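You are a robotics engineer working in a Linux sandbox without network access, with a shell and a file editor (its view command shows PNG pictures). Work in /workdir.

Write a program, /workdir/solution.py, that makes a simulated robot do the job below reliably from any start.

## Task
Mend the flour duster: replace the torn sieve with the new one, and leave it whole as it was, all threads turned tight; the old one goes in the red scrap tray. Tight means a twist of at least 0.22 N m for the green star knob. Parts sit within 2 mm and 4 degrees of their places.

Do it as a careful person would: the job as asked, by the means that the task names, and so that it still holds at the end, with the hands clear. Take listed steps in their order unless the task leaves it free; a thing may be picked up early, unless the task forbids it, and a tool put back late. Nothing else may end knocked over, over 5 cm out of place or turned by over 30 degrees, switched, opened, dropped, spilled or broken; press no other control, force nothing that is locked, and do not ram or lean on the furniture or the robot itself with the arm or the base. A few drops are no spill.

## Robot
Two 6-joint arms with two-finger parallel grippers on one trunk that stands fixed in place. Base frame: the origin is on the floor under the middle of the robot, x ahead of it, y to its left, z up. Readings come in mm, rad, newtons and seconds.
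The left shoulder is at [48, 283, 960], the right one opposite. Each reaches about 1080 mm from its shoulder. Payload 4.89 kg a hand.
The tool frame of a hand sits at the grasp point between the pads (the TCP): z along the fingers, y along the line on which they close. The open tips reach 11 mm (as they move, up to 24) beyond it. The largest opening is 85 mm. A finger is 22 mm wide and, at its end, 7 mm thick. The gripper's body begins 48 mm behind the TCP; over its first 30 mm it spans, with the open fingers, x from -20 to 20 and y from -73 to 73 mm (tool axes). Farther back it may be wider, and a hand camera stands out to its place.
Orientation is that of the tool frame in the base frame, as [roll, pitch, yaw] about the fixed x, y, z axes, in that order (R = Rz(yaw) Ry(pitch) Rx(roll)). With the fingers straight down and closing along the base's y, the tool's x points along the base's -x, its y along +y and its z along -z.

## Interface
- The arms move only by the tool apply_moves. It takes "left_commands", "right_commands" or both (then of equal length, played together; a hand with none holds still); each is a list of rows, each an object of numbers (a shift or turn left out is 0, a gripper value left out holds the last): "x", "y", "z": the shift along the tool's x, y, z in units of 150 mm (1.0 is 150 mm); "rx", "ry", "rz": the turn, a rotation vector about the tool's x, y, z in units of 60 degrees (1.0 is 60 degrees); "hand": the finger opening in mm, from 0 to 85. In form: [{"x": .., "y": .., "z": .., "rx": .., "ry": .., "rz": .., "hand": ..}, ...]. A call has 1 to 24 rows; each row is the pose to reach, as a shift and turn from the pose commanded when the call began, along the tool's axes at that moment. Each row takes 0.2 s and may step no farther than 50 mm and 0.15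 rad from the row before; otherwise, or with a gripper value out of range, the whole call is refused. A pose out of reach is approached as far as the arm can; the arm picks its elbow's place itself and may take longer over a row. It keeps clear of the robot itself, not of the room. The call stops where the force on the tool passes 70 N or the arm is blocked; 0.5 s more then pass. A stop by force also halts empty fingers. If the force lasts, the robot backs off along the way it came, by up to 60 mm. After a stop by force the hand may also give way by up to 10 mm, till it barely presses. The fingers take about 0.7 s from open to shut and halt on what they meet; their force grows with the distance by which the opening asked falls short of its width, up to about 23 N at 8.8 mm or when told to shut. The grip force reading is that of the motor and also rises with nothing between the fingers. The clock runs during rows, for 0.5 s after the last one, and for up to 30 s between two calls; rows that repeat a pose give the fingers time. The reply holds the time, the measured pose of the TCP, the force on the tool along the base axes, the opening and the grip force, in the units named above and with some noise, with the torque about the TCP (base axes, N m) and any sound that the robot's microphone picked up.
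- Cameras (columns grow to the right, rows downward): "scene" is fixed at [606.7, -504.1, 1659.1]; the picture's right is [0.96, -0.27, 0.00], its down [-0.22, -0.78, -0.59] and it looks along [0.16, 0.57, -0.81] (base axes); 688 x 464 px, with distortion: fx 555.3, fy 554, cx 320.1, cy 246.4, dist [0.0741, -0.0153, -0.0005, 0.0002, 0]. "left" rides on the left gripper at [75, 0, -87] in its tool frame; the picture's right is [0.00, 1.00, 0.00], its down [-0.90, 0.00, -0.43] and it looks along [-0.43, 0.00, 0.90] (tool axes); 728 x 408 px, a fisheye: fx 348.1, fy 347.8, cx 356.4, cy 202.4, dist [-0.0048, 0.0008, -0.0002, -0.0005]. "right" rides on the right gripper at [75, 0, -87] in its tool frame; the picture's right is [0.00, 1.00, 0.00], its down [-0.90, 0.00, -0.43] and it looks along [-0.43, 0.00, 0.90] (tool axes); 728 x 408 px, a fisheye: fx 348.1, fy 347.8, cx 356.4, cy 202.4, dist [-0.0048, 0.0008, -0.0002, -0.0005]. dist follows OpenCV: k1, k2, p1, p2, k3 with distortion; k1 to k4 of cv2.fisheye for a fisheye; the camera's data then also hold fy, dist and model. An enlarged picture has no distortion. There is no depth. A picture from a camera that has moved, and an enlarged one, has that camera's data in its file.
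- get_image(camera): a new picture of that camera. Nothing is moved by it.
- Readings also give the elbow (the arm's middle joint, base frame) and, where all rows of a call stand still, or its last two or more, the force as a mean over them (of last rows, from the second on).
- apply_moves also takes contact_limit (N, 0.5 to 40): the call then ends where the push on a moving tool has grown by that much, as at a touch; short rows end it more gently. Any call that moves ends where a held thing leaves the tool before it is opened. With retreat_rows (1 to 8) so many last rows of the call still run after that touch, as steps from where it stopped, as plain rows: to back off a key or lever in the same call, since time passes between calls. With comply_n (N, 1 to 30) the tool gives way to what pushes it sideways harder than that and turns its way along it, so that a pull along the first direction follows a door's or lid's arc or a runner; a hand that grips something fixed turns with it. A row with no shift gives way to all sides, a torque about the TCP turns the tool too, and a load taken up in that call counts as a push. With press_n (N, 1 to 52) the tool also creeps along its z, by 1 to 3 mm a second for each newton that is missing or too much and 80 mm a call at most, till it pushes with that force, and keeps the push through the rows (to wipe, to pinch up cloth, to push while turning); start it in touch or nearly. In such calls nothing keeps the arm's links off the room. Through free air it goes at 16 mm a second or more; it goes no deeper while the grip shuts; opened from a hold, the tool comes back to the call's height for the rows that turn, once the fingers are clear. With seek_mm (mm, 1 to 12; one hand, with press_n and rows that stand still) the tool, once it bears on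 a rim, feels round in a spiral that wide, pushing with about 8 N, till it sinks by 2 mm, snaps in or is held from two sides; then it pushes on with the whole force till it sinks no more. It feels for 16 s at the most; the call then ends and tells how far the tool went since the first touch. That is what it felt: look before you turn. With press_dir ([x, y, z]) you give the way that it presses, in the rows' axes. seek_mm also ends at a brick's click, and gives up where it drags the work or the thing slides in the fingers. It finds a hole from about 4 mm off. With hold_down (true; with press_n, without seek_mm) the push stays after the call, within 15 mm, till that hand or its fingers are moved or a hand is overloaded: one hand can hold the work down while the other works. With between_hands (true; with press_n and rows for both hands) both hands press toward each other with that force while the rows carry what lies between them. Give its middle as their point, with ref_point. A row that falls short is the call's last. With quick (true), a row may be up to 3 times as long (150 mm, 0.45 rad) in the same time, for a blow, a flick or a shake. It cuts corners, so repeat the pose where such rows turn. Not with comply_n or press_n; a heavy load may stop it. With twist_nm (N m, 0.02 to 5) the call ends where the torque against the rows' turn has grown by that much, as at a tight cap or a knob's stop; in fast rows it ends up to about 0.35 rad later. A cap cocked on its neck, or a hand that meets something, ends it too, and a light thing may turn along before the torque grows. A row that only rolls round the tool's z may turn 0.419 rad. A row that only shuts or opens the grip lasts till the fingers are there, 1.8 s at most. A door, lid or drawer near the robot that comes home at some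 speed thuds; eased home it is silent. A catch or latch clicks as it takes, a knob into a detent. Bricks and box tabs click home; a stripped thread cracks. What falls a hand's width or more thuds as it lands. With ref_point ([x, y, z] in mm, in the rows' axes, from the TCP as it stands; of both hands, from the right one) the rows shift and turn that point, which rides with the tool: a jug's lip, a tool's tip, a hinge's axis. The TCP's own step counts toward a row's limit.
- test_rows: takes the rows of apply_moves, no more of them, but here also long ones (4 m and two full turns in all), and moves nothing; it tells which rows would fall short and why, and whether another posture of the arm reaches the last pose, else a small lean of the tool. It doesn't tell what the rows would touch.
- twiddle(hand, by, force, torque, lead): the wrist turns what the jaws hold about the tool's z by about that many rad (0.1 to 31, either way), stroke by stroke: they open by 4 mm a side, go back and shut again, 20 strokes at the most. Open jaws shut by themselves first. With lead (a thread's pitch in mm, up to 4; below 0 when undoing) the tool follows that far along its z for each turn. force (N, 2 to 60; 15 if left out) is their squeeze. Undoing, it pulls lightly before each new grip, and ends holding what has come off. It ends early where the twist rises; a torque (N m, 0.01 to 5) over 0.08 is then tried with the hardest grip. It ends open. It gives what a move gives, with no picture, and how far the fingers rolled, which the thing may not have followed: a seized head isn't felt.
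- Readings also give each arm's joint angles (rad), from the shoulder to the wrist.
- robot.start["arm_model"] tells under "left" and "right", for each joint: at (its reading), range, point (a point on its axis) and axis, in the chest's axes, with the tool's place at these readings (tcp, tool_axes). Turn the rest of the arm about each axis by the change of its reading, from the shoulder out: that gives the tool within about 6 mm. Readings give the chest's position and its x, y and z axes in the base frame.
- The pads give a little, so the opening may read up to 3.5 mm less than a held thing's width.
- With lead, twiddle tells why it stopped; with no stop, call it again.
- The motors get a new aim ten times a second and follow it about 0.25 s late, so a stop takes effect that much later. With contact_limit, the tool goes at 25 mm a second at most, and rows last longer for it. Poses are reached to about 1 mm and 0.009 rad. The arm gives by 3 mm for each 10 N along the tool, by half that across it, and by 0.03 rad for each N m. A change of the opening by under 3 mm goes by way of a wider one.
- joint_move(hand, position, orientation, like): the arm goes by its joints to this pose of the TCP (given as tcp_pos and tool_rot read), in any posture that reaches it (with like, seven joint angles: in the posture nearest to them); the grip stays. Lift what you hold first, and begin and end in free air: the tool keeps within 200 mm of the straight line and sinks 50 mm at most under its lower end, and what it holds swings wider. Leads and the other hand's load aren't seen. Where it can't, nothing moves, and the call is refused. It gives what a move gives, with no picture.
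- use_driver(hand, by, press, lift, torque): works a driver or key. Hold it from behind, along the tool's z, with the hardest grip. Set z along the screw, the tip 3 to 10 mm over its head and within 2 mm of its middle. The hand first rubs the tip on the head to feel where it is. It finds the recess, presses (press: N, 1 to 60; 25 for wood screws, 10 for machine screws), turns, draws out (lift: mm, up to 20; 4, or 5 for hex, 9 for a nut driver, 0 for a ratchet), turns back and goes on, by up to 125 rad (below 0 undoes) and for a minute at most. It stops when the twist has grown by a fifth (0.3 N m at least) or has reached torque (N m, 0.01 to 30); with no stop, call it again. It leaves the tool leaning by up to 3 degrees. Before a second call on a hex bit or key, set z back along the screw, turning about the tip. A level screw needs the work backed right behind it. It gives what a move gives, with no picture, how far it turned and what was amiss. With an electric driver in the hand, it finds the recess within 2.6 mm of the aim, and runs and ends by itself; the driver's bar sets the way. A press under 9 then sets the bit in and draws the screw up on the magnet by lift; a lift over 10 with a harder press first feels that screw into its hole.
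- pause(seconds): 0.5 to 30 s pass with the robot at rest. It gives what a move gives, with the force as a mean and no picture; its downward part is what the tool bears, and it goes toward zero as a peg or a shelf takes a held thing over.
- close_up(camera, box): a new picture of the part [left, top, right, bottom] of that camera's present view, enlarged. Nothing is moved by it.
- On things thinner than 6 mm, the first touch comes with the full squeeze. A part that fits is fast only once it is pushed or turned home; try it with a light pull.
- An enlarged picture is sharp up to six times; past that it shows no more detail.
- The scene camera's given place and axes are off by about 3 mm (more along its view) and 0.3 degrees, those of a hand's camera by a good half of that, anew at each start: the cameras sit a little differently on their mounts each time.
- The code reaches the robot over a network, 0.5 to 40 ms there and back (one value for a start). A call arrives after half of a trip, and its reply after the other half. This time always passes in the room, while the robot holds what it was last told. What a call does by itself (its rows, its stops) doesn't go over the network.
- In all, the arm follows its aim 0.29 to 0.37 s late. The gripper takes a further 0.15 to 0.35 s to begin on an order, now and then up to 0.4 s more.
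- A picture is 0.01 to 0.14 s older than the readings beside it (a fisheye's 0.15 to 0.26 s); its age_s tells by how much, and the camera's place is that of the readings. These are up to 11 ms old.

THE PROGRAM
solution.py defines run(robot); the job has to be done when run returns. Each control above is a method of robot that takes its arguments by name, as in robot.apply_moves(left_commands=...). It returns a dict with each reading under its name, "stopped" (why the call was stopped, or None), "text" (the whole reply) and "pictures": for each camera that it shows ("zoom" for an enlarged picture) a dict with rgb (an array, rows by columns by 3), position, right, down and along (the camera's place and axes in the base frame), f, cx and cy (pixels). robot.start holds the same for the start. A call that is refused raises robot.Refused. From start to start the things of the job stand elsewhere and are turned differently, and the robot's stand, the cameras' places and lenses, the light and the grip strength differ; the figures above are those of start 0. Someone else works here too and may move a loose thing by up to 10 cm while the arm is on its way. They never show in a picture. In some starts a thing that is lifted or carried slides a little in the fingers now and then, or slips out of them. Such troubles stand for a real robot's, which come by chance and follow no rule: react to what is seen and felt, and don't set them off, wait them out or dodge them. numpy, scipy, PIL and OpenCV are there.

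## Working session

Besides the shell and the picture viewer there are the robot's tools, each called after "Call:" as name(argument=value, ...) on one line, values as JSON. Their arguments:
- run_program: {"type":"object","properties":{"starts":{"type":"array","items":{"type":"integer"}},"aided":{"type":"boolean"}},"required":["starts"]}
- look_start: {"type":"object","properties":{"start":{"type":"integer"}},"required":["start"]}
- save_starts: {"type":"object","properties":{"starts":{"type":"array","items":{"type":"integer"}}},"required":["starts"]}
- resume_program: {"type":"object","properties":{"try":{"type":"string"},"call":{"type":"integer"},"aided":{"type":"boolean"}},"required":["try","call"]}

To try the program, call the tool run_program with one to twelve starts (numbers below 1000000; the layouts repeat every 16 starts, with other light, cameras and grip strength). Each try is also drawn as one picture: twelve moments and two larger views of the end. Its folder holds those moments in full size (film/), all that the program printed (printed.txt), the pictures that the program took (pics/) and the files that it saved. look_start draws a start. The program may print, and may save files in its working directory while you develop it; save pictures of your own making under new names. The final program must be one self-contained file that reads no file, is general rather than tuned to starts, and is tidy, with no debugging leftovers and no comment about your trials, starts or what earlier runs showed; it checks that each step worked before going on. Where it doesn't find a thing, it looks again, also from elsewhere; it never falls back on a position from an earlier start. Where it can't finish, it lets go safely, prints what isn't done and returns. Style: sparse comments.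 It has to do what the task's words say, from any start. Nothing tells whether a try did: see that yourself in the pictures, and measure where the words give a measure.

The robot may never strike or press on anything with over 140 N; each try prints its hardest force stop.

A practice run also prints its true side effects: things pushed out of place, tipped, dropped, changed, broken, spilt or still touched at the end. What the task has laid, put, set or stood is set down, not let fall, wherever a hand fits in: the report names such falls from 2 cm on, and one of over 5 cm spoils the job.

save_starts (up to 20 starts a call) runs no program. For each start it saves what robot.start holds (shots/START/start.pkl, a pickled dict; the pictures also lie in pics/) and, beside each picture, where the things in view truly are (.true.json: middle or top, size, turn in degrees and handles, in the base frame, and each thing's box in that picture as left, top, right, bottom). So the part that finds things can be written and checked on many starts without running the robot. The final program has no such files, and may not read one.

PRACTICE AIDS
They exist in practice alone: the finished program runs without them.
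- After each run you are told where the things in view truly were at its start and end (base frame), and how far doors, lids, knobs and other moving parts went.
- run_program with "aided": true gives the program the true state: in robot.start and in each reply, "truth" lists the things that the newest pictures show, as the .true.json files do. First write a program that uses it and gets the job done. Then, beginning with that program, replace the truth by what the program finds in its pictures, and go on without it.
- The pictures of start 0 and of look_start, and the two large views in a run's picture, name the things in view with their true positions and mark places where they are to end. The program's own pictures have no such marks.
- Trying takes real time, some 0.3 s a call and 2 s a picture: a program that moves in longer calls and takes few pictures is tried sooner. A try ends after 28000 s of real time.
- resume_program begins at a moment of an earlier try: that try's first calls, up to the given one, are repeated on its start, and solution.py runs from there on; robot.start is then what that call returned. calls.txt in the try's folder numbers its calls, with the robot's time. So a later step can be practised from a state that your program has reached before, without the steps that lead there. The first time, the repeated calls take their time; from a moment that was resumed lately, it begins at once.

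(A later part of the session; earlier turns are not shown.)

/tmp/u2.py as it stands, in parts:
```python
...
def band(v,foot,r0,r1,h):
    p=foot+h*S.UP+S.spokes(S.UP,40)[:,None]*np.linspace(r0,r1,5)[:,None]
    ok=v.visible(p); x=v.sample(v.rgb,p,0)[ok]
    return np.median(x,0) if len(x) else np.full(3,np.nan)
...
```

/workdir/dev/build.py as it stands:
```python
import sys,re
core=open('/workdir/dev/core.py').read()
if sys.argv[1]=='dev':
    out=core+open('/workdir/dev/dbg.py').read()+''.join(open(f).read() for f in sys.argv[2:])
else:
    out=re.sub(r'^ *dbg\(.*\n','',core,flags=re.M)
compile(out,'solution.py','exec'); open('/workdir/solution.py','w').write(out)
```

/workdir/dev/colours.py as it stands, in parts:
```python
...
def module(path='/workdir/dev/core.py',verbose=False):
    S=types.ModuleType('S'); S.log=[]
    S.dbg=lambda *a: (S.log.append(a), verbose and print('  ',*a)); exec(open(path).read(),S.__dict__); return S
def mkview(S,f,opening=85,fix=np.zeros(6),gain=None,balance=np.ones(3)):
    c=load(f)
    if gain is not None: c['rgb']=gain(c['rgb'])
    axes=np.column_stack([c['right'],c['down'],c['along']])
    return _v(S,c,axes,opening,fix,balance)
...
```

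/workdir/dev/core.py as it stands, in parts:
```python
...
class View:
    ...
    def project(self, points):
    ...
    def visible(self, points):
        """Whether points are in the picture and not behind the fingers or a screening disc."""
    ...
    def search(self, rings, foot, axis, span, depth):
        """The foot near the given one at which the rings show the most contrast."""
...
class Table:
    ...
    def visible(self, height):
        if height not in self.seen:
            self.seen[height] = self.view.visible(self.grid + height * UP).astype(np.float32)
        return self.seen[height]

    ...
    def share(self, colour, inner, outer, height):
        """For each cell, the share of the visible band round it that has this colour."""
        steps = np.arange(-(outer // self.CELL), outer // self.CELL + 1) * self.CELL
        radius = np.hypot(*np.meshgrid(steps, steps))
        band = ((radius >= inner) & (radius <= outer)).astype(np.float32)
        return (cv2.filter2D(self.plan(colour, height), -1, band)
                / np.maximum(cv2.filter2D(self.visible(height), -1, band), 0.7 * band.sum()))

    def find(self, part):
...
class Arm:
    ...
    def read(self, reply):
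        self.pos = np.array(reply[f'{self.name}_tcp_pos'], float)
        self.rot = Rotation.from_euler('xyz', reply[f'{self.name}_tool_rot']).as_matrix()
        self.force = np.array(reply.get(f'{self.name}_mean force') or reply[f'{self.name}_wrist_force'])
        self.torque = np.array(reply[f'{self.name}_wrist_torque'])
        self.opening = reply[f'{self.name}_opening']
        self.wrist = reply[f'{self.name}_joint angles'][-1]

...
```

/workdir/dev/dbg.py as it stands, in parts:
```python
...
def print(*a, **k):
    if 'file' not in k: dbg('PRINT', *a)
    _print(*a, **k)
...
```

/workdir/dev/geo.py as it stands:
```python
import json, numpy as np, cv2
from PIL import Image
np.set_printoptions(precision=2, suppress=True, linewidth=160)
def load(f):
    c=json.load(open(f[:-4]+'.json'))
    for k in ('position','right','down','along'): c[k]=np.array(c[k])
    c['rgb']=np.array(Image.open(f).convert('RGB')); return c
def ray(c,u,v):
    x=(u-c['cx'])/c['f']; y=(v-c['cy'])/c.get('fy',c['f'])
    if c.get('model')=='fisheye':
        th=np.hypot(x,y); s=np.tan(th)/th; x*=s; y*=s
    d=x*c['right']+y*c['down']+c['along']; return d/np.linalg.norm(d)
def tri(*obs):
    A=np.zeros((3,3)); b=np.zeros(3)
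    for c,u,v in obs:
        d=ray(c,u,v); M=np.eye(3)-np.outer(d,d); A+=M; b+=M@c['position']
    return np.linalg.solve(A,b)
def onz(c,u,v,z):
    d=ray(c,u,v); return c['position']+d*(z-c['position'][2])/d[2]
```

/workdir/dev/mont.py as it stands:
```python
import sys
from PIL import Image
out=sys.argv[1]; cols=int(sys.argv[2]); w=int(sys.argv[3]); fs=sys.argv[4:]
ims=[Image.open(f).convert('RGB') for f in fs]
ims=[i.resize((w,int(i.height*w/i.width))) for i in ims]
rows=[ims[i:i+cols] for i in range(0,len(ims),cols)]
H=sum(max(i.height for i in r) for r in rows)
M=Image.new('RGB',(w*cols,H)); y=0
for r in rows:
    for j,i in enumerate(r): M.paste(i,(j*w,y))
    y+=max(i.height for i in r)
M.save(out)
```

```bash
cd /workdir && cat > dev/scan.py <<'E'
import glob,numpy as np,cv2,re,pickle
from PIL import Image
np.set_printoptions(precision=2,suppress=True,linewidth=200)
fs={int(f.split('/')[1]):f for f in glob.glob('shots/*/pics/000_left.png')}
fs.update({int(re.search(r'start(\d+)',f).group(1)):f for f in glob.glob('runs/*/pics/000_left.png') if int(f[5:8])>=18 and int(f[5:8]) in (19,20,24,28,32,33)})
rows={}
for s,f in fs.items():
    a=np.array(Image.open(f).convert('RGB')); h=cv2.cvtColor(a,cv2.COLOR_RGB2HSV); x=a.astype(np.float32)
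    mat=(h[...,0]>17)&(h[...,0]<33)&(h[...,1]>112)&(h[...,2]>110)
    mat=cv2.erode(mat.astype(np.uint8),np.ones((7,7)))>0
    floor=x[20:110,200:520].reshape(-1,3); fl=np.median(floor,0)
    g=x.mean(2); hp=g-cv2.GaussianBlur(g,(0,0),1.5)
    noise=1.48*np.median(np.abs(hp[20:110,200:520]))
    gx=np.abs(np.diff(g,axis=1))[250:400,100:620]; g3=np.abs(g[:,6:]-g[:,:-6])[250:400,100:620]
    sharp=np.percentile(gx,99.7)/np.percentile(g3,99.7)
    m=np.median(x[mat],0) if mat.any() else np.zeros(3)
    rows[s]=[fl[2]/fl[0],fl[1]*2/(fl[0]+fl[2]),fl.mean(),m[0],noise,sharp,(a.min(2)>250).mean()]
pickle.dump(rows,open('/tmp/scan.pkl','wb'))
S=np.array(list(rows)); A=np.array(list(rows.values()))
for i,n in enumerate(['B/R','G/RB','floorV','matR','noise','sharp','clip']):
    o=np.argsort(A[:,i]); print(n,np.percentile(A[:,i],[5,50,95]),'low',[(int(S[j]),round(float(A[j,i]),2)) for j in o[:5]],'high',[(int(S[j]),round(float(A[j,i]),2)) for j in o[::-1][:5]])
print(np.array(rows[74]))
E
python dev/scan.py; cat /tmp/fe0.log /tmp/fe1.log
```

```text
B/R [0.85 0.99 1.08] low [(1144, 0.7), (1090, 0.71), (1119, 0.72), (1078, 0.76), (50, 0.76)] high [(30, 1.19), (1051, 1.14), (23, 1.12), (1118, 1.1), (25, 1.1)]
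G/RB [0.96 0.98 1.02] low [(1130, 0.95), (59, 0.96), (53, 0.96), (1107, 0.96), (1083, 0.96)] high [(1119, 1.13), (1144, 1.05), (75, 1.04), (46, 1.04), (1113, 1.04)]
floorV [114.   142.17 168.35] low [(1021, 98.67), (39, 102.67), (1037, 106.33), (1146, 108.0), (16, 108.33)] high [(1002, 186.0), (53, 181.33), (2, 181.33), (1159, 181.0), (32, 179.67)]
matR [201. 234. 255.] low [(16, 187.0), (54, 188.0), (1146, 191.0), (20, 191.0), (1049, 193.0)] high [(55, 255.0), (49, 255.0), (62, 255.0), (18, 255.0), (53, 255.0)]
noise [0.69 0.76 0.97] low [(39, 0.66), (17, 0.67), (1043, 0.67), (1051, 0.67), (1148, 0.68)] high [(1144, 1.14), (1104, 1.06), (1078, 1.06), (1017, 1.05), (1119, 1.05)]
sharp [0.31 0.38 0.5 ] low [(59, 0.28), (1142, 0.28), (46, 0.28), (1090, 0.28), (1049, 0.29)] high [(1060, 0.58), (65, 0.58), (69, 0.57), (55, 0.56), (49, 0.54)]
clip [0.   0.   0.03] low [(1140, 0.0), (1128, 0.0), (1073, 0.0), (1142, 0.0), (1046, 0.0)] high [(1108, 0.04), (1002, 0.04), (62, 0.03), (1106, 0.03), (2, 0.03)]
[  0.86   0.96 165.   255.     0.89   0.5    0.01]
```

```bash
cd /workdir && cat >> dev/scan.py <<'E'
import json
out={}
for s,f in fs.items():
    x=np.array(Image.open(f).convert('RGB')).astype(float)
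    fing=np.concatenate([x[345:400,110:190].reshape(-1,3),x[345:400,530:610].reshape(-1,3)])
    fing=fing[(fing.max(1)<120)].mean(0); out[s]=[fing[2]/fing[0],2*fing[1]/(fing[0]+fing[2]),fing.mean()]
A=np.array(list(out.values()))
for i,n in enumerate(['fB/R','fG','fV']):
    o=np.argsort(A[:,i]); print(n,np.percentile(A[:,i],[5,50,95]),'low',[(int(S[j]),round(float(A[j,i]),2)) for j in o[:7]],'high',[(int(S[j]),round(float(A[j,i]),2)) for j in o[::-1][:7]])
print(np.array(out[74]))
E
python dev/scan.py | tail -4; python dev/mont.py /tmp/m.png 4 364 $(for s in 1144 1090 1119 1078 1051 1118 1130 1107 1021 1146 1002 1108 1142 1060 1049 1104; do echo shots/$s/pics/000_left.png; done)
```

```text
fB/R [0.93 1.02 1.14] low [(74, 0.83), (1036, 0.84), (1153, 0.87), (19, 0.88), (1110, 0.9), (1086, 0.92), (1130, 0.92)] high [(30, 1.29), (1094, 1.27), (1051, 1.2), (23, 1.18), (25, 1.17), (1118, 1.17), (22, 1.16)]
fG [0.96 0.98 1.  ] low [(38, 0.95), (1130, 0.95), (44, 0.95), (53, 0.95), (1033, 0.95), (1005, 0.95), (1015, 0.95)] high [(1036, 1.04), (1057, 1.02), (75, 1.02), (1076, 1.01), (1071, 1.01), (1114, 1.01), (23, 1.01)]
fV [43.81 52.19 59.4 ] low [(1087, 40.48), (25, 40.73), (1049, 41.03), (1134, 42.18), (1001, 42.52), (1021, 42.87), (59, 42.97)] high [(1159, 63.84), (2, 63.44), (1099, 63.06), (55, 63.0), (1026, 62.53), (53, 61.83), (1002, 61.5)]
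[ 0.83  0.96 54.45]
```

View /tmp/m.png

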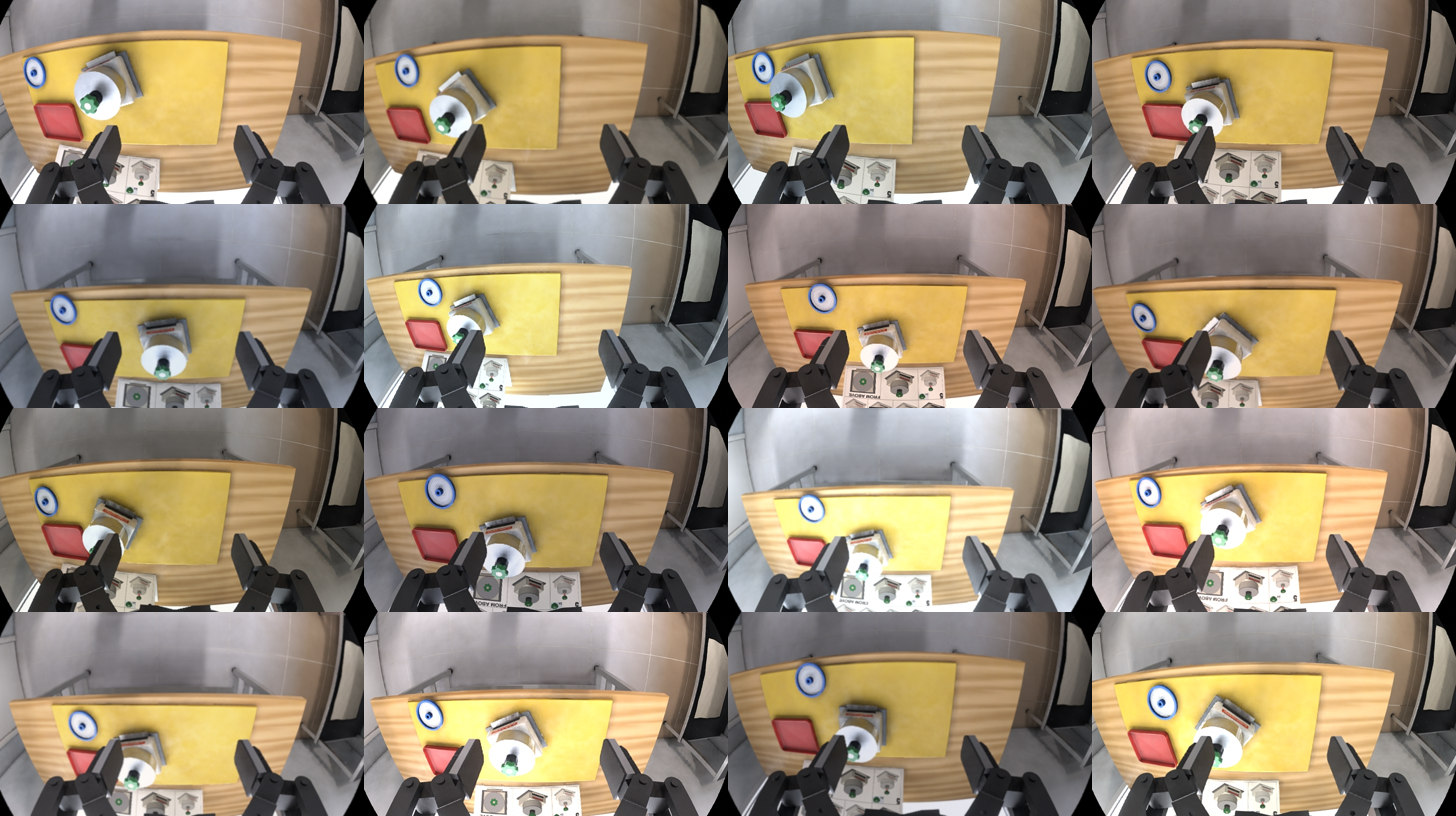

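```bash
cd /workdir; while pgrep -f findeval >/dev/null; do sleep 5; [ $SECONDS -gt 560 ] && break; done; pgrep -f findeval; cat /tmp/fe0.log /tmp/fe1.log
```

```text
(no output)
```

```bash
cd /workdir; cat > dev/findrep.py <<'E'
import pickle,sys,numpy as np,collections
np.set_printoptions(precision=2,suppress=True,linewidth=220)
res=sum((pickle.load(open(f'{sys.argv[1]}{k}.pkl','rb')) for k in (0,1)),[]); res.sort(key=lambda d:d['f'])
print(len(res))
for name in ('knob','cover','rotor','torn sieve','new sieve'):
    sc=np.array([d[name][0] for d in res]); print(name,np.histogram(sc,np.arange(0,1.05,.1))[0])
    mid=[d for d in res if 0.33<d[name][0]<0.66]
    for d in mid[::max(1,len(mid)//14)]: print('   ',d['f'][14:],round(d[name][0],2),(d[name][1]-d['base'])[:2],d[name][1][:2])
t=np.array([d['tray'][1] for d in res if 'tray' in d]); print('tray',len(t),np.percentile(t,[0,1,50,99,100],axis=0).T)
print('mat',np.percentile([d['mat'] for d in res],[0,1,10,50,90,99,100]))
for d in res:
    if 'tray' not in d or abs(d['tray'][1]-[186,140]).max()>9: print('tray?',d['f'][14:],d.get('tray'))
print([round(d['torn sieve'][0],2) for d in res if 'start74' in d['f']])
E
python dev/findrep.py /tmp/fe
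```

```text
715
knob [138   0   0   0   0   2   2   2  18 553]
    028_start44/pics/359_left.png 0.55 [ 76. 130.] [976.85 441.87]
    028_start44/pics/364_left.png 0.65 [ 78. 130.] [978.85 441.87]
    028_start44/pics/440_left.png 0.5 [ 78. 130.] [978.85 441.87]
    028_start44/pics/443_left.png 0.65 [ 78. 130.] [978.85 441.87]
cover [  6 159 133   9   1   5   0   1   1 400]
    028_start44/pics/142_left.png 0.52 [-126. -130.] [774.85 181.87]
    028_start44/pics/172_left.png 0.53 [-126. -130.] [774.85 181.87]
    028_start44/pics/202_left.png 0.5 [-126. -130.] [774.85 181.87]
    028_start44/pics/210_left.png 0.5 [-126. -130.] [774.85 181.87]
    028_start44/pics/252_left.png 0.58 [-126. -130.] [774.85 181.87]
    028_start44/pics/291_left.png 0.58 [-126. -130.] [774.85 181.87]
    032_start60/pics/030_left.png 0.35 [-244.  348.] [657.26 660.02]
rotor [  0  32 292  98   5  11   4   3 270   0]
    018_start2/pics/166_left.png 0.34 [-190.  370.] [586.94 521.43]
    019_start28/pics/366_left.png 0.4 [-92. -52.] [809.87 260.03]
    024_start35/pics/286_left.png 0.36 [-206.  416.] [636.25 534.56]
    028_start44/pics/359_left.png 0.39 [-92. -52.] [808.85 259.87]
    028_start44/pics/387_left.png 0.42 [ 64. 148.] [964.85 459.87]
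    028_start44/pics/409_left.png 0.39 [ 54. 132.] [954.85 443.87]
    028_start44/pics/443_left.png 0.38 [-92. -52.] [808.85 259.87]
    028_start52/pics/034_left.png 0.35 [-158.  362.] [586.3  481.57]
    028_start54/pics/113_left.png 0.47 [-206.  476.] [584.83 737.94]
    028_start54/pics/321_left.png 0.46 [-240.  476.] [550.83 737.94]
    032_start59/pics/330_left.png 0.34 [-188.  348.] [584.45 621.66]
    033_start70/pics/122_left.png 0.65 [-206.  476.] [585. 738.]
    033_start70/pics/345_left.png 0.53 [-210.  476.] [581. 738.]
    033_start70/pics/505_left.png 0.63 [-204.  476.] [587. 738.]
    033_start71/pics/370_left.png 0.54 [-58.  88.] [673. 241.]
    033_start73/pics/343_left.png 0.33 [-246.  362.] [585. 667.]
    033_start76/pics/141_left.png 0.5 [150. 188.] [1051.  500.]
    033_start76/pics/410_left.png 0.52 [150. 188.] [1051.  500.]
torn sieve [ 11 157 115   1   1   0   4 312 114   0]
    028_start44/pics/420_left.png 0.42 [  70. -282.] [970.85  29.87]
    028_start55/pics/353_left.png 0.65 [ 148. -330.] [ 879.08 -176.99]
new sieve [303   0   0   0   0   0   0   0  22 390]
tray 715 [[117.56 178.   182.   187.51 189.87]
 [ 28.82 132.   138.   142.   146.  ]]
mat [219724.   221773.92 225096.   227136.   229160.   233173.36 253008.  ]
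tray? 019_start28/pics/459_left.png [array([976.79,  91.65]), array([135.32,  49.03])]
tray? 028_start44/pics/172_left.png [array([971.85,  12.87]), array([182., 130.])]
tray? 028_start44/pics/406_left.png [array([972.62,  92.89]), array([132.2 ,  45.08])]
tray? 028_start44/pics/409_left.png [array([978.81,  97.54]), array([117.56,  28.82])]
tray? 033_start71/pics/399_left.png [array([ 876., -151.]), array([176., 138.])]
[0.15, 0.14, 0.21, 0.21, 0.79, 0.84, 0.77, 0.71, 0.78, 0.84, 0.76, 0.71]
```

```bash
cd /workdir; cat > /tmp/u4.py <<'E'
import sys; sys.path.insert(0,'/workdir/dev')
from colours import *
from PIL import Image
S=module()
res=sum((pickle.load(open(f'/tmp/fe{k}.pkl','rb')) for k in (0,1)),[]); by={d['f'][14:]:d for d in res}
fs=[]
for f,name in (('033_start70/pics/122_left.png','rotor'),('033_start76/pics/141_left.png','rotor'),('033_start71/pics/370_left.png','rotor'),('028_start44/pics/202_left.png','cover')):
    d=by[f]; v=mkview(S,d['f']); im=v.rgb.copy(); p=v.project(d[name][1]+20*S.UP)
    cv2.circle(im,tuple(p.astype(int)),14,(255,0,255),1); fs.append(im)
Image.fromarray(np.vstack([np.hstack(fs[:2]),np.hstack(fs[2:])])).save('/tmp/m.png')
E
python /tmp/u4.py
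```

```text
(no output)
```

View /tmp/m.png

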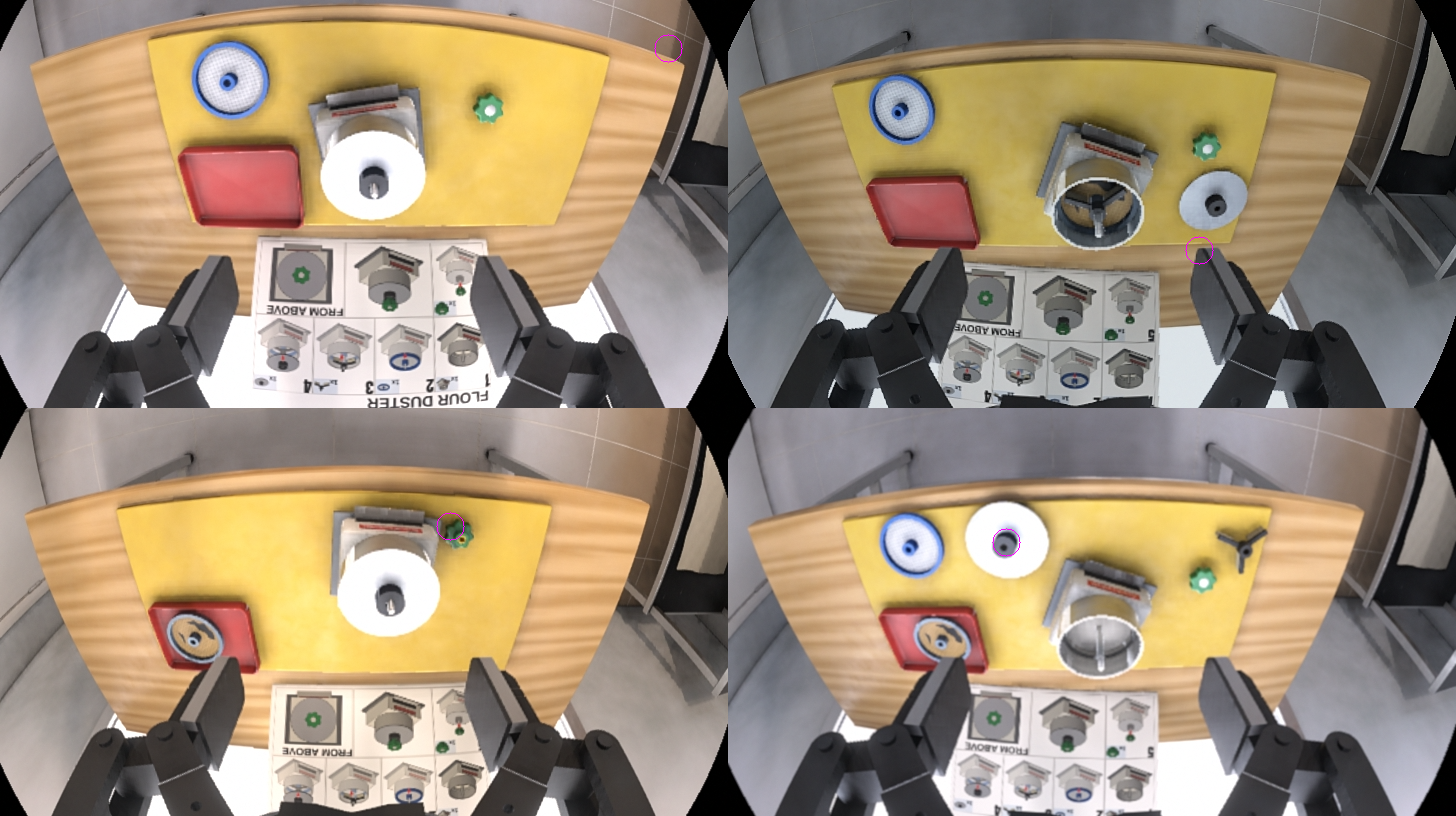

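```bash
cd /workdir && python - <<'E'
p='dev/core.py'; s=open(p).read()
a="""        return (cv2.filter2D(self.plan(colour, height), -1, band)
                / np.maximum(cv2.filter2D(self.visible(height), -1, band), 0.7 * band.sum()))
"""
b="""        coloured, seen = (cv2.filter2D(plan, -1, band, borderType=cv2.BORDER_CONSTANT)
                          for plan in (self.plan(colour, height), self.visible(height)))
        return coloured / np.maximum(seen, 0.7 * band.sum())
"""
assert s.count(a)==1; open(p,'w').write(s.replace(a,b))
E
cp dev/core.py dev/core_v6.py; python dev/build.py dev; diff dev/core_v5.py dev/core.py
```

```text
33,34c33,34
< COLOURS = {'green': (45, 92, 40, 255), 'blue': (98, 125, 90, 255), 'slate': (92, 125, 20, 105),
<            'pale': (0, 179, 0, 75), 'red': (-12, 6, 70, 255), 'tan': (7, 40, 18, 255),
---
> COLOURS = {'green': (45, 92, 40, 255), 'blue': (98, 125, 90, 255), 'slate': (88, 140, 12, 100),
>            'pale': (0, 179, 0, 75), 'red': (-12, 6, 70, 255), 'tan': (7, 40, 28, 255),
35a36
> PLATE_GREY = np.array([0.96, 1.0, 1.07])  # the cover's plate, to which pictures are balanced
109,110c110,111
<         self.rgb = np.asarray(picture['rgb'], np.uint8)
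<         self.tone = np.sqrt(self.rgb.astype(np.float32) + 10)
---
>         raw = np.asarray(picture['rgb'], np.float32)
>         self.rgb, self.tone = (raw * arm.balance).round().astype(np.uint8), np.sqrt(raw + 10)
413,414c414,416
<         return (cv2.filter2D(self.plan(colour, height), -1, band)
<                 / np.maximum(cv2.filter2D(self.visible(height), -1, band), 0.7 * band.sum()))
---
>         coloured, seen = (cv2.filter2D(plan, -1, band, borderType=cv2.BORDER_CONSTANT)
>                           for plan in (self.plan(colour, height), self.visible(height)))
>         return coloured / np.maximum(seen, 0.7 * band.sum())
462c464
<         self.camera_fix = np.zeros(6)
---
>         self.camera_fix, self.balance = np.zeros(6), np.ones(3)
692c694
<         """Finds the duster's axis and the left camera's own error from views all round."""
---
>         """Finds the duster's axis and the left camera's error and colour cast from views all round."""
724a727,732
>         plate = self.base + (COVER.seat + 8) * UP + 50 * spokes(UP, 40)
>         greys = np.concatenate([view.sample(view.rgb, plate[None], 0)[0, view.visible(plate)]
>                                 for view, _ in views]) + 1.0
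>         gain = PLATE_GREY / np.median(greys / greys.mean(1, keepdims=True), axis=0)
>         arm.balance = gain / gain.max()
>         dbg('balance', arm.balance)
```

Call:
run_program(starts=[74,1036,1153,1094,1130,1002,1159,1049,1142,1060,1119,1144], aided=true)

```text
start 74: the program ran to its end; ended at 564 s after 374 calls; force stops 0; side effects: none; picture: runs/042_start74/film.png
truly, at the start (base frame, mm): flour duster middle [829.0, 98.0, 821.0], turned -76.0 degrees; new sieve middle [671.0, -103.0, 759.0], turned 46.0 degrees; duster cover middle [834.0, 99.0, 863.0], turned -76.0 degrees; green star knob middle [834.0, 99.0, 889.0], turned -76.0 degrees; red scrap tray top [875.0, -175.0, 753.0], turned -90.0 degrees
truly, at the end (base frame, mm): flour duster middle [828.0, 98.0, 821.0], turned -76.0 degrees; duster cover middle [833.0, 99.0, 863.0], turned -76.0 degrees; green star knob middle [833.0, 99.0, 889.0], turned 36.0 degrees; torn sieve middle [876.0, -195.0, 763.0], turned -94.0 degrees; red scrap tray top [875.0, -175.0, 753.0], turned -90.0 degrees
Trouble: the cover is not where it was
The duster is mended.

start 1036: the program ran to its end; ended at 560 s after 349 calls; force stops 0; side effects: none; picture: runs/042_start1036/film.png
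truly, at the start (base frame, mm): flour duster middle [896.0, 314.0, 821.0], turned -110.0 degrees; new sieve middle [783.0, 24.0, 759.0], turned -168.0 degrees; duster cover middle [901.0, 312.0, 863.0], turned -110.0 degrees; green star knob middle [901.0, 312.0, 889.0], turned -110.0 degrees; red scrap tray top [973.0, 16.0, 753.0], turned -90.0 degrees
truly, at the end (base frame, mm): flour duster middle [896.0, 313.0, 821.0], turned -110.0 degrees; duster cover middle [901.0, 312.0, 863.0], turned -109.0 degrees; green star knob middle [901.0, 312.0, 889.0], turned 21.0 degrees; torn sieve middle [976.0, 31.0, 763.0], turned -126.0 degrees; red scrap tray top [973.0, 16.0, 753.0], turned -90.0 degrees
The duster is mended.

start 1153: the program ran to its end; ended at 583 s after 379 calls; force stops 0; side effects: none; picture: runs/042_start1153/film.png
truly, at the start (base frame, mm): flour duster middle [817.0, 107.0, 821.0], turned -119.0 degrees; new sieve middle [705.0, -219.0, 759.0], turned 111.0 degrees; duster cover middle [821.0, 105.0, 863.0], turned -119.0 degrees; green star knob middle [821.0, 105.0, 889.0], turned -119.0 degrees; red scrap tray top [920.0, -190.0, 753.0], turned -90.0 degrees
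truly, at the end (base frame, mm): flour duster middle [816.0, 108.0, 821.0], turned -119.0 degrees; duster cover middle [821.0, 106.0, 863.0], turned -114.0 degrees; green star knob middle [821.0, 105.0, 889.0], turned -29.0 degrees; torn sieve middle [925.0, -210.0, 763.0], turned -140.0 degrees; red scrap tray top [920.0, -190.0, 753.0], turned -90.0 degrees
The duster is mended.

start 1094: the program ran to its end; ended at 735 s after 501 calls; force stops 0; side effects: none; picture: runs/042_start1094/film.png
truly, at the start (base frame, mm): flour duster middle [785.0, 261.0, 821.0], turned -81.0 degrees; new sieve middle [696.0, 72.0, 759.0], turned 103.0 degrees; duster cover middle [791.0, 262.0, 863.0], turned -81.0 degrees; green star knob middle [791.0, 262.0, 889.0], turned -81.0 degrees; red scrap tray top [868.0, 64.0, 753.0], turned -91.0 degrees; yellow parts board middle [791.0, 285.0, 745.0], turned -91.0 degrees
truly, at the end (base frame, mm): flour duster middle [785.0, 261.0, 821.0], turned -81.0 degrees; duster cover middle [791.0, 262.0, 863.0], turned -80.0 degrees; green star knob middle [791.0, 262.0, 889.0], turned 127.0 degrees; torn sieve middle [869.0, 81.0, 763.0], turned -80.0 degrees; red scrap tray top [868.0, 64.0, 753.0], turned -91.0 degrees
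Trouble: the new sieve has slipped out of the fingers
Trouble: the cover is not where it was
Trouble: the knob has slipped out of the fingers
Trouble: no green knob in view
The duster is mended.

start 1130: the program ran to its end; ended at 601 s after 398 calls; force stops 0; side effects: none; picture: runs/042_start1130/film.png
truly, at the start (base frame, mm): flour duster middle [829.0, 98.0, 821.0], turned -76.0 degrees; new sieve middle [671.0, -103.0, 759.0], turned 46.0 degrees; duster cover middle [834.0, 99.0, 863.0], turned -76.0 degrees; green star knob middle [834.0, 99.0, 889.0], turned -76.0 degrees; red scrap tray top [875.0, -175.0, 753.0], turned -90.0 degrees
truly, at the end (base frame, mm): flour duster middle [829.0, 98.0, 821.0], turned -76.0 degrees; duster cover middle [834.0, 100.0, 863.0], turned -72.0 degrees; green star knob middle [834.0, 100.0, 889.0], turned -70.0 degrees; torn sieve middle [877.0, -193.0, 763.0], turned -94.0 degrees; red scrap tray top [875.0, -175.0, 753.0], turned -90.0 degrees
Trouble: the new sieve has slipped out of the fingers
Trouble: the cover has slipped out of the fingers
The duster is mended.

start 1002: the program ran to its end; ended at 666 s after 450 calls; force stops 0; side effects: none; picture: runs/042_start1002/film.png
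truly, at the start (base frame, mm): flour duster middle [829.0, 98.0, 821.0], turned -76.0 degrees; new sieve middle [671.0, -103.0, 759.0], turned 46.0 degrees; duster cover middle [834.0, 99.0, 863.0], turned -76.0 degrees; green star knob middle [834.0, 99.0, 889.0], turned -76.0 degrees; red scrap tray top [875.0, -175.0, 753.0], turned -90.0 degrees
truly, at the end (base frame, mm): flour duster middle [829.0, 98.0, 821.0], turned -76.0 degrees; duster cover middle [834.0, 99.0, 863.0], turned -75.0 degrees; green star knob middle [834.0, 99.0, 889.0], turned -26.0 degrees; torn sieve middle [881.0, -191.0, 763.0], turned -94.0 degrees; red scrap tray top [875.0, -175.0, 753.0], turned -90.0 degrees
Trouble: the knob has slipped out of the fingers
The duster is mended.

start 1159: the program ran to its end; ended at 775 s after 508 calls; force stops 0; side effects: none; picture: runs/042_start1159/film.png
truly, at the start (base frame, mm): flour duster middle [726.0, 154.0, 821.0], turned -94.0 degrees; new sieve middle [684.0, -187.0, 759.0], turned 0.0 degrees; duster cover middle [731.0, 153.0, 863.0], turned -94.0 degrees; green star knob middle [731.0, 153.0, 889.0], turned -94.0 degrees; red scrap tray top [877.0, -154.0, 753.0], turned -90.0 degrees; red scrap tray middle [877.0, -154.0, 762.0], turned -90.0 degrees
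truly, at the end (base frame, mm): flour duster middle [726.0, 154.0, 821.0], turned -94.0 degrees; duster cover middle [730.0, 154.0, 863.0], turned -93.0 degrees; green star knob middle [731.0, 154.0, 889.0], turned 158.0 degrees; torn sieve middle [880.0, -173.0, 763.0], turned -118.0 degrees; red scrap tray top [877.0, -154.0, 753.0], turned -90.0 degrees
Trouble: the knob has slipped out of the fingers
The duster is mended.

start 1049: the program ran to its end; ended at 573 s after 388 calls; force stops 0; side effects: none; picture: runs/042_start1049/film.png
truly, at the start (base frame, mm): flour duster middle [826.0, 305.0, 821.0], turned -94.0 degrees; new sieve middle [670.0, 146.0, 759.0], turned -88.0 degrees; duster cover middle [831.0, 305.0, 863.0], turned -94.0 degrees; green star knob middle [831.0, 305.0, 889.0], turned -94.0 degrees; red scrap tray top [875.0, 25.0, 753.0], turned -90.0 degrees
truly, at the end (base frame, mm): flour duster middle [825.0, 305.0, 821.0], turned -94.0 degrees; duster cover middle [831.0, 304.0, 863.0], turned -94.0 degrees; green star knob middle [831.0, 305.0, 889.0], turned 32.0 degrees; torn sieve middle [878.0, 44.0, 763.0], turned -97.0 degrees; red scrap tray top [875.0, 25.0, 753.0], turned -90.0 degrees
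The duster is mended.

start 1142: the program ran to its end; ended at 519 s after 343 calls; force stops 0; side effects: none; picture: runs/042_start1142/film.png
truly, at the start (base frame, mm): flour duster middle [785.0, 261.0, 821.0], turned -81.0 degrees; new sieve middle [696.0, 72.0, 759.0], turned 103.0 degrees; duster cover middle [791.0, 262.0, 863.0], turned -81.0 degrees; green star knob middle [791.0, 262.0, 889.0], turned -81.0 degrees; red scrap tray top [868.0, 64.0, 753.0], turned -91.0 degrees
truly, at the end (base frame, mm): flour duster middle [785.0, 261.0, 821.0], turned -80.0 degrees; duster cover middle [790.0, 263.0, 863.0], turned -80.0 degrees; green star knob middle [790.0, 262.0, 889.0], turned 47.0 degrees; torn sieve middle [869.0, 81.0, 763.0], turned -80.0 degrees; red scrap tray top [868.0, 64.0, 753.0], turned -91.0 degrees
The duster is mended.

start 1060: the program ran to its end; ended at 591 s after 388 calls; force stops 0; side effects: none; picture: runs/042_start1060/film.png
truly, at the start (base frame, mm): flour duster middle [739.0, 117.0, 821.0], turned -66.0 degrees; new sieve middle [669.0, -175.0, 759.0], turned 158.0 degrees; duster cover middle [744.0, 120.0, 863.0], turned -66.0 degrees; green star knob middle [744.0, 120.0, 889.0], turned -66.0 degrees; red scrap tray top [866.0, -155.0, 753.0], turned -90.0 degrees
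truly, at the end (base frame, mm): flour duster middle [739.0, 118.0, 821.0], turned -66.0 degrees; duster cover middle [745.0, 120.0, 863.0], turned -67.0 degrees; green star knob middle [744.0, 120.0, 889.0], turned 47.0 degrees; torn sieve middle [867.0, -173.0, 763.0], turned -67.0 degrees; red scrap tray top [866.0, -154.0, 753.0], turned -90.0 degrees
The duster is mended.

start 1119: the program ran to its end; ended at 557 s after 384 calls; force stops 0; side effects: none; picture: runs/042_start1119/film.png
truly, at the start (base frame, mm): flour duster middle [727.0, 122.0, 821.0], turned -78.0 degrees; new sieve middle [675.0, -54.0, 759.0], turned -22.0 degrees; duster cover middle [732.0, 124.0, 863.0], turned -78.0 degrees; green star knob middle [732.0, 124.0, 889.0], turned -78.0 degrees; red scrap tray top [868.0, -119.0, 753.0], turned -90.0 degrees
truly, at the end (base frame, mm): flour duster middle [727.0, 122.0, 821.0], turned -78.0 degrees; duster cover middle [733.0, 123.0, 863.0], turned -75.0 degrees; green star knob middle [733.0, 123.0, 889.0], turned 27.0 degrees; torn sieve middle [869.0, -140.0, 763.0], turned -77.0 degrees; red scrap tray top [868.0, -120.0, 753.0], turned -90.0 degrees
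The duster is mended.

start 1144: the program ran to its end; ended at 544 s after 377 calls; force stops 0; side effects: none; picture: runs/042_start1144/film.png
truly, at the start (base frame, mm): flour duster middle [732.0, 216.0, 821.0], turned -73.0 degrees; new sieve middle [689.0, -79.0, 759.0], turned -39.0 degrees; duster cover middle [737.0, 217.0, 863.0], turned -73.0 degrees; green star knob middle [737.0, 217.0, 889.0], turned -73.0 degrees; red scrap tray top [875.0, -25.0, 753.0], turned -90.0 degrees; yellow parts board middle [795.0, 195.0, 745.0], turned -90.0 degrees
truly, at the end (base frame, mm): flour duster middle [732.0, 216.0, 821.0], turned -73.0 degrees; duster cover middle [737.0, 216.0, 863.0], turned -74.0 degrees; green star knob middle [737.0, 217.0, 889.0], turned 44.0 degrees; torn sieve middle [877.0, -9.0, 763.0], turned -85.0 degrees; red scrap tray top [875.0, -25.0, 753.0], turned -90.0 degrees
The duster is mended.
```

```bash
cd /workdir; cat dev/stats.py | head -40; python dev/stats.py runs/042_*; grep -h "balance\|tight " runs/042_*/log.txt | cut -c1-220
```

```text
import re,sys,collections,numpy as np
D=collections.defaultdict(list)
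for run in sys.argv[1:]:
    for l in open(run+'/log.txt'):
        m=re.match(r'\[\d+ \d+\] (find|hover|gauge|inspect|sight) ([a-zA-Z ]+?) \[.* ([\d.]+)$',l)
        if m: D[m.group(1)+' '+m.group(2)].append((float(m.group(3)),run[-2:]))
        m=re.match(r'\[\d+ \d+\] (in hand|calibrated) .* ([\d.]+)$',l)
        if m: D[m.group(1)].append((float(m.group(2)),run[-2:]))
        m=re.match(r'\[\d+ \d+\] cal Fit.* ([\d.]+)\)$',l)
        if m: D['cal'].append((float(m.group(1)),run[-2:]))
        m=re.match(r'\[\d+ \d+\] inspect ([a-z ]+?) \[([^\]]*)\]',l)
        if m: D['off '+m.group(1)].append((-round(float(np.linalg.norm(np.array(m.group(2).split(),float))),2),run[-2:]))
        m=re.match(r'\[\d+ \d+\] slide ([a-z ]+?) (\d)',l)
        if m: D['tries '+m.group(1)].append((-int(m.group(2)),run[-2:]))
for k in sorted(D):
    v=sorted(D[k]); print(k.ljust(20),len(v),'median',v[len(v)//2][0],'low',' '.join('%g(%s)'%x for x in v[:6]))
cal                  67 median 0.97 low 0.89(74) 0.91(59) 0.92(19) 0.92(36) 0.92(44) 0.92(49)
calibrated           12 median 0.085 low 0.058(53) 0.064(30) 0.078(36) 0.08(59) 0.084(19) 0.085(44)
find cover           27 median 0.993 low 0.107(19) 0.111(44) 0.115(59) 0.116(30) 0.152(02) 0.154(42)
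find knob            12 median 0.99 low 0.974(49) 0.979(02) 0.983(30) 0.986(94) 0.987(53) 0.99(19)
find new sieve       14 median 0.953 low 0(30) 0.71(60) 0.894(42) 0.931(36) 0.936(53) 0.938(94)
find rotor           24 median 0.804 low 0.195(36) 0.252(94) 0.253(19) 0.261(74) 0.262(44) 0.265(60)
find torn sieve      36 median 0.772 low 0.17(19) 0.19(02) 0.198(74) 0.204(94) 0.205(36) 0.206(42)
gauge again          33 median 0.884 low 0.417(02) 0.444(94) 0.472(59) 0.472(94) 0.486(59) 0.514(94)
gauge cover          24 median 0.941 low 0.24(19) 0.444(19) 0.875(74) 0.882(53) 0.903(30) 0.908(02)
gauge knob           32 median 1.0 low 0.125(94) 0.264(19) 0.264(94) 0.292(59) 0.306(59) 0.319(59)
gauge new sieve      12 median 0.818 low 0.387(30) 0.522(94) 0.694(74) 0.768(60) 0.78(02) 0.787(53)
gauge rotor          24 median 0.905 low 0.796(49) 0.807(49) 0.836(53) 0.841(36) 0.86(30) 0.868(74)
gauge torn sieve     12 median 0.853 low 0.527(60) 0.55(02) 0.562(19) 0.569(59) 0.706(74) 0.852(44)
hover cover          15 median 0.929 low 0.09(94) 0.112(74) 0.918(44) 0.924(30) 0.927(49) 0.928(02)
hover knob           15 median 1.0 low 1(02) 1(02) 1(19) 1(30) 1(36) 1(42)
hover new sieve      13 median 0.792 low 0.742(30) 0.759(74) 0.769(44) 0.77(36) 0.774(19) 0.787(59)
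hover rotor          12 median 0.944 low 0.91(53) 0.917(44) 0.924(60) 0.931(42) 0.938(94) 0.944(30)
in hand              53 median 0.927 low 0.738(94) 0.746(59) 0.751(30) 0.752(94) 0.753(36) 0.771(74)
inspect cover        24 median 0.903 low 0.889(02) 0.889(30) 0.889(44) 0.889(49) 0.889(53) 0.889(53)
inspect knob         52 median 1.0 low 0.153(94) 0.153(94) 0.181(59) 0.194(02) 0.986(53) 1(02)
inspect new sieve    12 median 0.681 low 0.625(36) 0.625(59) 0.632(74) 0.653(44) 0.667(94) 0.674(53)
inspect rotor        24 median 0.667 low 0.611(74) 0.611(94) 0.625(53) 0.625(59) 0.639(59) 0.653(19)
inspect torn sieve   12 median 0.861 low 0.771(74) 0.799(36) 0.806(60) 0.833(19) 0.833(53) 0.833(59)
off cover            24 median -0.06 low -0.17(42) -0.13(42) -0.12(49) -0.11(49) -0.09(02) -0.08(44)
off knob             52 median -0.59 low -4.83(59) -4.51(94) -3.85(94) -3.3(02) -0.87(59) -0.87(59)
off new sieve        12 median -0.67 low -0.81(02) -0.78(44) -0.74(94) -0.72(19) -0.7(59) -0.68(36)
off rotor            24 median -0.15 low -0.92(44) -0.91(60) -0.89(74) -0.84(02) -0.8(94) -0.76(53)
off torn sieve       12 median -0.04 low -0.09(02) -0.07(74) -0.06(42) -0.06(59) -0.04(30) -0.04(36)
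sight None           12 median 0.874 low 0.85(42) 0.858(59) 0.859(36) 0.866(44) 0.866(49) 0.87(19)
sight cover          37 median 0.894 low 0.713(59) 0.759(59) 0.762(59) 0.769(53) 0.773(02) 0.778(30)
sight knob           52 median 0.972 low 0.917(36) 0.931(36) 0.931(60) 0.931(60) 0.931(60) 0.931(60)
sight new sieve      24 median 0.843 low 0.806(36) 0.806(59) 0.81(44) 0.815(59) 0.819(02) 0.824(36)
sight rotor          36 median 0.847 low 0.802(19) 0.81(44) 0.81(60) 0.812(59) 0.815(36) 0.821(36)
sight torn sieve     24 median 0.852 low 0.794(59) 0.808(19) 0.819(36) 0.824(44) 0.828(44) 0.829(59)
tries cover          13 median 0 low -1(02) 0(02) 0(19) 0(30) 0(36) 0(42)
tries knob           15 median 0 low -1(02) -1(53) -1(59) 0(02) 0(19) 0(30)
tries new sieve      12 median 0 low -1(49) 0(02) 0(19) 0(36) 0(42) 0(44)
tries rotor          13 median 0 low -1(19) 0(02) 0(19) 0(30) 0(36) 0(42)
[23 33] balance [1.   0.97 0.96]
[441 655] tight the twist at the wrist rose to the torque asked for -0.197 61.200
[23 34] balance [0.92 0.92 1.  ]
[341 550] tight the twist at the wrist rose to the torque asked for 0.635 61.500
[25 34] balance [1.   1.   0.98]
[380 564] tight the twist at the wrist rose to the torque asked for 0.592 62.000
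[26 35] balance [0.96 0.99 1.  ]
[379 580] tight the twist at the wrist rose to the torque asked for -0.243 61.800
[26 35] balance [1.   0.92 0.86]
[493 725] tight the twist at the wrist rose to the torque asked for 0.447 61.000
[27 37] balance [1.   0.95 0.94]
[376 548] tight the twist at the wrist rose to the torque asked for -0.171 62.200
[22 31] balance [0.92 0.99 1.  ]
[390 591] tight the twist at the wrist rose to the torque asked for -0.110 61.400
[25 33] balance [0.96 0.99 1.  ]
[335 509] tight the twist at the wrist rose to the torque asked for 0.656 61.500
[25 33] balance [0.99 1.   0.99]
[369 535] tight the twist at the wrist rose to the torque asked for -0.311 62.900
[22 30] balance [0.91 0.96 1.  ]
[371 573] tight the twist at the wrist rose to the torque asked for -0.031 61.400
[26 34] balance [0.97 0.98 1.  ]
[500 766] tight the twist at the wrist rose to the torque asked for -0.169 61.200
[22 31] balance [0.85 0.93 1.  ]
[366 554] tight the twist at the wrist rose to the torque asked for -0.044 62.100
```

```bash
cd /workdir && for s in 1094 1159; do echo == $s; grep -n -B6 -A14 "PRINT Trouble: the knob has slipped" runs/042_start$s/log.txt | cut -c1-200; done; grep -n -B3 -A28 "no green knob" runs/042_start1094/log.txt | cut -c1-200
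```

```text
== 1094
196-[316 440] grasp knob 41.200 [-0.12  0.12  0.18]
197-[318 441] in hand [0.06 0.25 0.  ] [0. 0. 1.] 1.000
198-[319 442]       truth green star knob [730.0, 422.0, 792.0] 75.000 0 [779.0, 806.0]
199-[320 444]       truth green star knob [731.0, 421.0, 933.0] 75.000 0 [919.0, 947.0]
200-[321 445]    >> apply_moves ['heard: thud']
201-[321 445]       truth green star knob [821.0, 405.0, 775.0] 65.000 67 [747.0, 803.0]
202:[321 445] PRINT Trouble: the knob has slipped out of the fingers
203-[322 446]       truth green star knob [870.0, 375.0, 763.0] 30.000 180 [750.0, 777.0]
204-[327 451] sight knob [ 0.03 -0.16  0.  ] 0.986
205-[327 451] inspect knob [-2.71  3.61  0.  ] 0.153
206-[333 457] PRINT Trouble: no green knob in view
207-[338 462] sight knob [0.11 0.19 0.  ] 0.972
208-[338 462] inspect knob [-2.23  3.14  0.  ] 0.153
209-[355 478] knob pose [870.16 375.86 759.4 ] [ 0.01  0.02 -1.  ] 0.186
210-[360 493]       truth green star knob [869.0, 375.0, 764.0] 29.000 180 [750.0, 777.0]
211-[360 493] turn up knob 0.000 [-0.  0. -1.] [-1.46 -0.96  0.1 ] 41.000 [ 0.11 -0.05  0.17]
212-[361 499]       truth green star knob [869.0, 376.0, 882.0] 29.000 180 [869.0, 896.0]
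213-[362 502]       truth green star knob [870.0, 376.0, 956.0] 29.000 180 [943.0, 970.0]
214-[364 507]       truth green star knob [730.0, 425.0, 957.0] 155.000 180 [943.0, 970.0]
215-[365 508]       truth green star knob [729.0, 425.0, 939.0] 155.000 180 [925.0, 952.0]
216-[366 509]       truth green star knob [730.0, 424.0, 939.0] 155.000 180 [925.0, 953.0]
== 1159
177-[288 409]       truth green star knob [669.0, 312.0, 794.0] 41.000 0 [780.0, 807.0]
178-[289 411]       truth green star knob [669.0, 313.0, 933.0] 41.000 0 [920.0, 947.0]
179-[290 412]       truth green star knob [729.0, 303.0, 934.0] 41.000 0 [921.0, 948.0]
180-[292 413] sight cover [ 0.52 -0.41  0.  ] 0.762
181-[293 415]    >> apply_moves ['heard: thud', 'stopped in row 6 (left hand): the held thing left the tool; the commanded pose is now the measured one']
182-[293 415]       truth green star knob [739.0, 359.0, 763.0] 36.000 180 [750.0, 777.0]
183:[293 415] PRINT Trouble: the knob has slipped out of the fingers
184-[298 420] sight knob [ 0.03 -0.09  0.  ] 1.000
185-[298 420] inspect knob [-2.41  4.19  0.  ] 0.181
186-[315 436] knob pose [739.48 359.37 759.11] [ 0.   -0.02 -1.  ] 0.158
187-[320 452] turn up knob 0.000 [-0. -0. -1.] [-0.48  0.23  0.39] 41.100 [ 0.1  -0.06 -0.06]
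188-[321 457]       truth green star knob [739.0, 360.0, 882.0] 36.000 180 [869.0, 896.0]
189-[322 461]       truth green star knob [739.0, 360.0, 956.0] 36.000 180 [942.0, 969.0]
190-[323 462]       truth green star knob [740.0, 360.0, 956.0] 36.000 180 [942.0, 969.0]
191-[324 465]       truth green star knob [855.0, 297.0, 958.0] 117.000 145 [930.0, 986.0]
192-[325 466]       truth green star knob [855.0, 296.0, 938.0] 117.000 145 [910.0, 966.0]
193-[326 466]       truth green star knob [850.0, 300.0, 938.0] 117.000 145 [910.0, 966.0]
194-[327 468]       truth green star knob [874.0, 334.0, 823.0] 117.000 145 [795.0, 851.0]
195-[328 469]       truth green star knob [874.0, 333.0, 823.0] 117.000 145 [795.0, 851.0]
196-[329 469] gauge knob [-1.79  1.26  1.28] 0.306
197-[329 469] gauge again [23.63 -9.23  9.04] [ 0. -0.  0.] 0.528
203-[322 446]       truth green star knob [870.0, 375.0, 763.0] 30.000 180 [750.0, 777.0]
204-[327 451] sight knob [ 0.03 -0.16  0.  ] 0.986
205-[327 451] inspect knob [-2.71  3.61  0.  ] 0.153
206:[333 457] PRINT Trouble: no green knob in view
207-[338 462] sight knob [0.11 0.19 0.  ] 0.972
208-[338 462] inspect knob [-2.23  3.14  0.  ] 0.153
209-[355 478] knob pose [870.16 375.86 759.4 ] [ 0.01  0.02 -1.  ] 0.186
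210-[360 493]       truth green star knob [869.0, 375.0, 764.0] 29.000 180 [750.0, 777.0]
211-[360 493] turn up knob 0.000 [-0.  0. -1.] [-1.46 -0.96  0.1 ] 41.000 [ 0.11 -0.05  0.17]
212-[361 499]       truth green star knob [869.0, 376.0, 882.0] 29.000 180 [869.0, 896.0]
213-[362 502]       truth green star knob [870.0, 376.0, 956.0] 29.000 180 [943.0, 970.0]
214-[364 507]       truth green star knob [730.0, 425.0, 957.0] 155.000 180 [943.0, 970.0]
215-[365 508]       truth green star knob [729.0, 425.0, 939.0] 155.000 180 [925.0, 952.0]
216-[366 509]       truth green star knob [730.0, 424.0, 939.0] 155.000 180 [925.0, 953.0]
217-[367 510]       truth green star knob [730.0, 424.0, 824.0] 155.000 180 [810.0, 838.0]
218-[369 512] gauge knob [-2.86 -3.29  0.  ] 0.347
219-[369 512] gauge again [ 0.77 -0.02 -3.49] [-0.  0.  0.] 0.444
220-[370 513]       truth green star knob [729.0, 424.0, 815.0] 155.000 180 [801.0, 829.0]
221-[371 513]       truth green star knob [732.0, 424.0, 812.0] 155.000 180 [799.0, 826.0]
222-[372 516]       truth green star knob [733.0, 424.0, 775.0] 155.000 180 [761.0, 789.0]
223-[373 518]       truth green star knob [733.0, 423.0, 764.0] 155.000 180 [750.0, 777.0]
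224-[373 518] set down knob [730.96 424.69 750.13] True -4.719 [-0.9 -0.5  0.7]
225-[374 519]       truth green star knob [733.0, 423.0, 763.0] 155.000 180 [750.0, 777.0]
226-[384 530] knob pose [733.1  424.4  759.15] [-0.01  0.04 -1.  ] 0.171
227-[391 550]       truth green star knob [734.0, 423.0, 764.0] 155.000 180 [750.0, 777.0]
228-[391 550] turn up knob -0.750 [ 0.55 -0.4  -0.73] [ 0.35 -1.12  0.68] 42.200 [ 0.15 -0.02  0.17]
229-[392 555]       truth green star knob [735.0, 424.0, 880.0] 155.000 180 [867.0, 894.0]
230-[393 559]       truth green star knob [734.0, 424.0, 953.0] 155.000 180 [940.0, 967.0]
231-[394 561]       truth green star knob [729.0, 427.0, 953.0] 159.000 137 [926.0, 980.0]
232-[395 566]       truth green star knob [744.0, 425.0, 959.0] 46.000 101 [932.0, 985.0]
233-[396 566]       truth green star knob [745.0, 425.0, 933.0] 46.000 101 [906.0, 960.0]
234-[397 567]       truth green star knob [728.0, 426.0, 933.0] 46.000 101 [906.0, 960.0]
```

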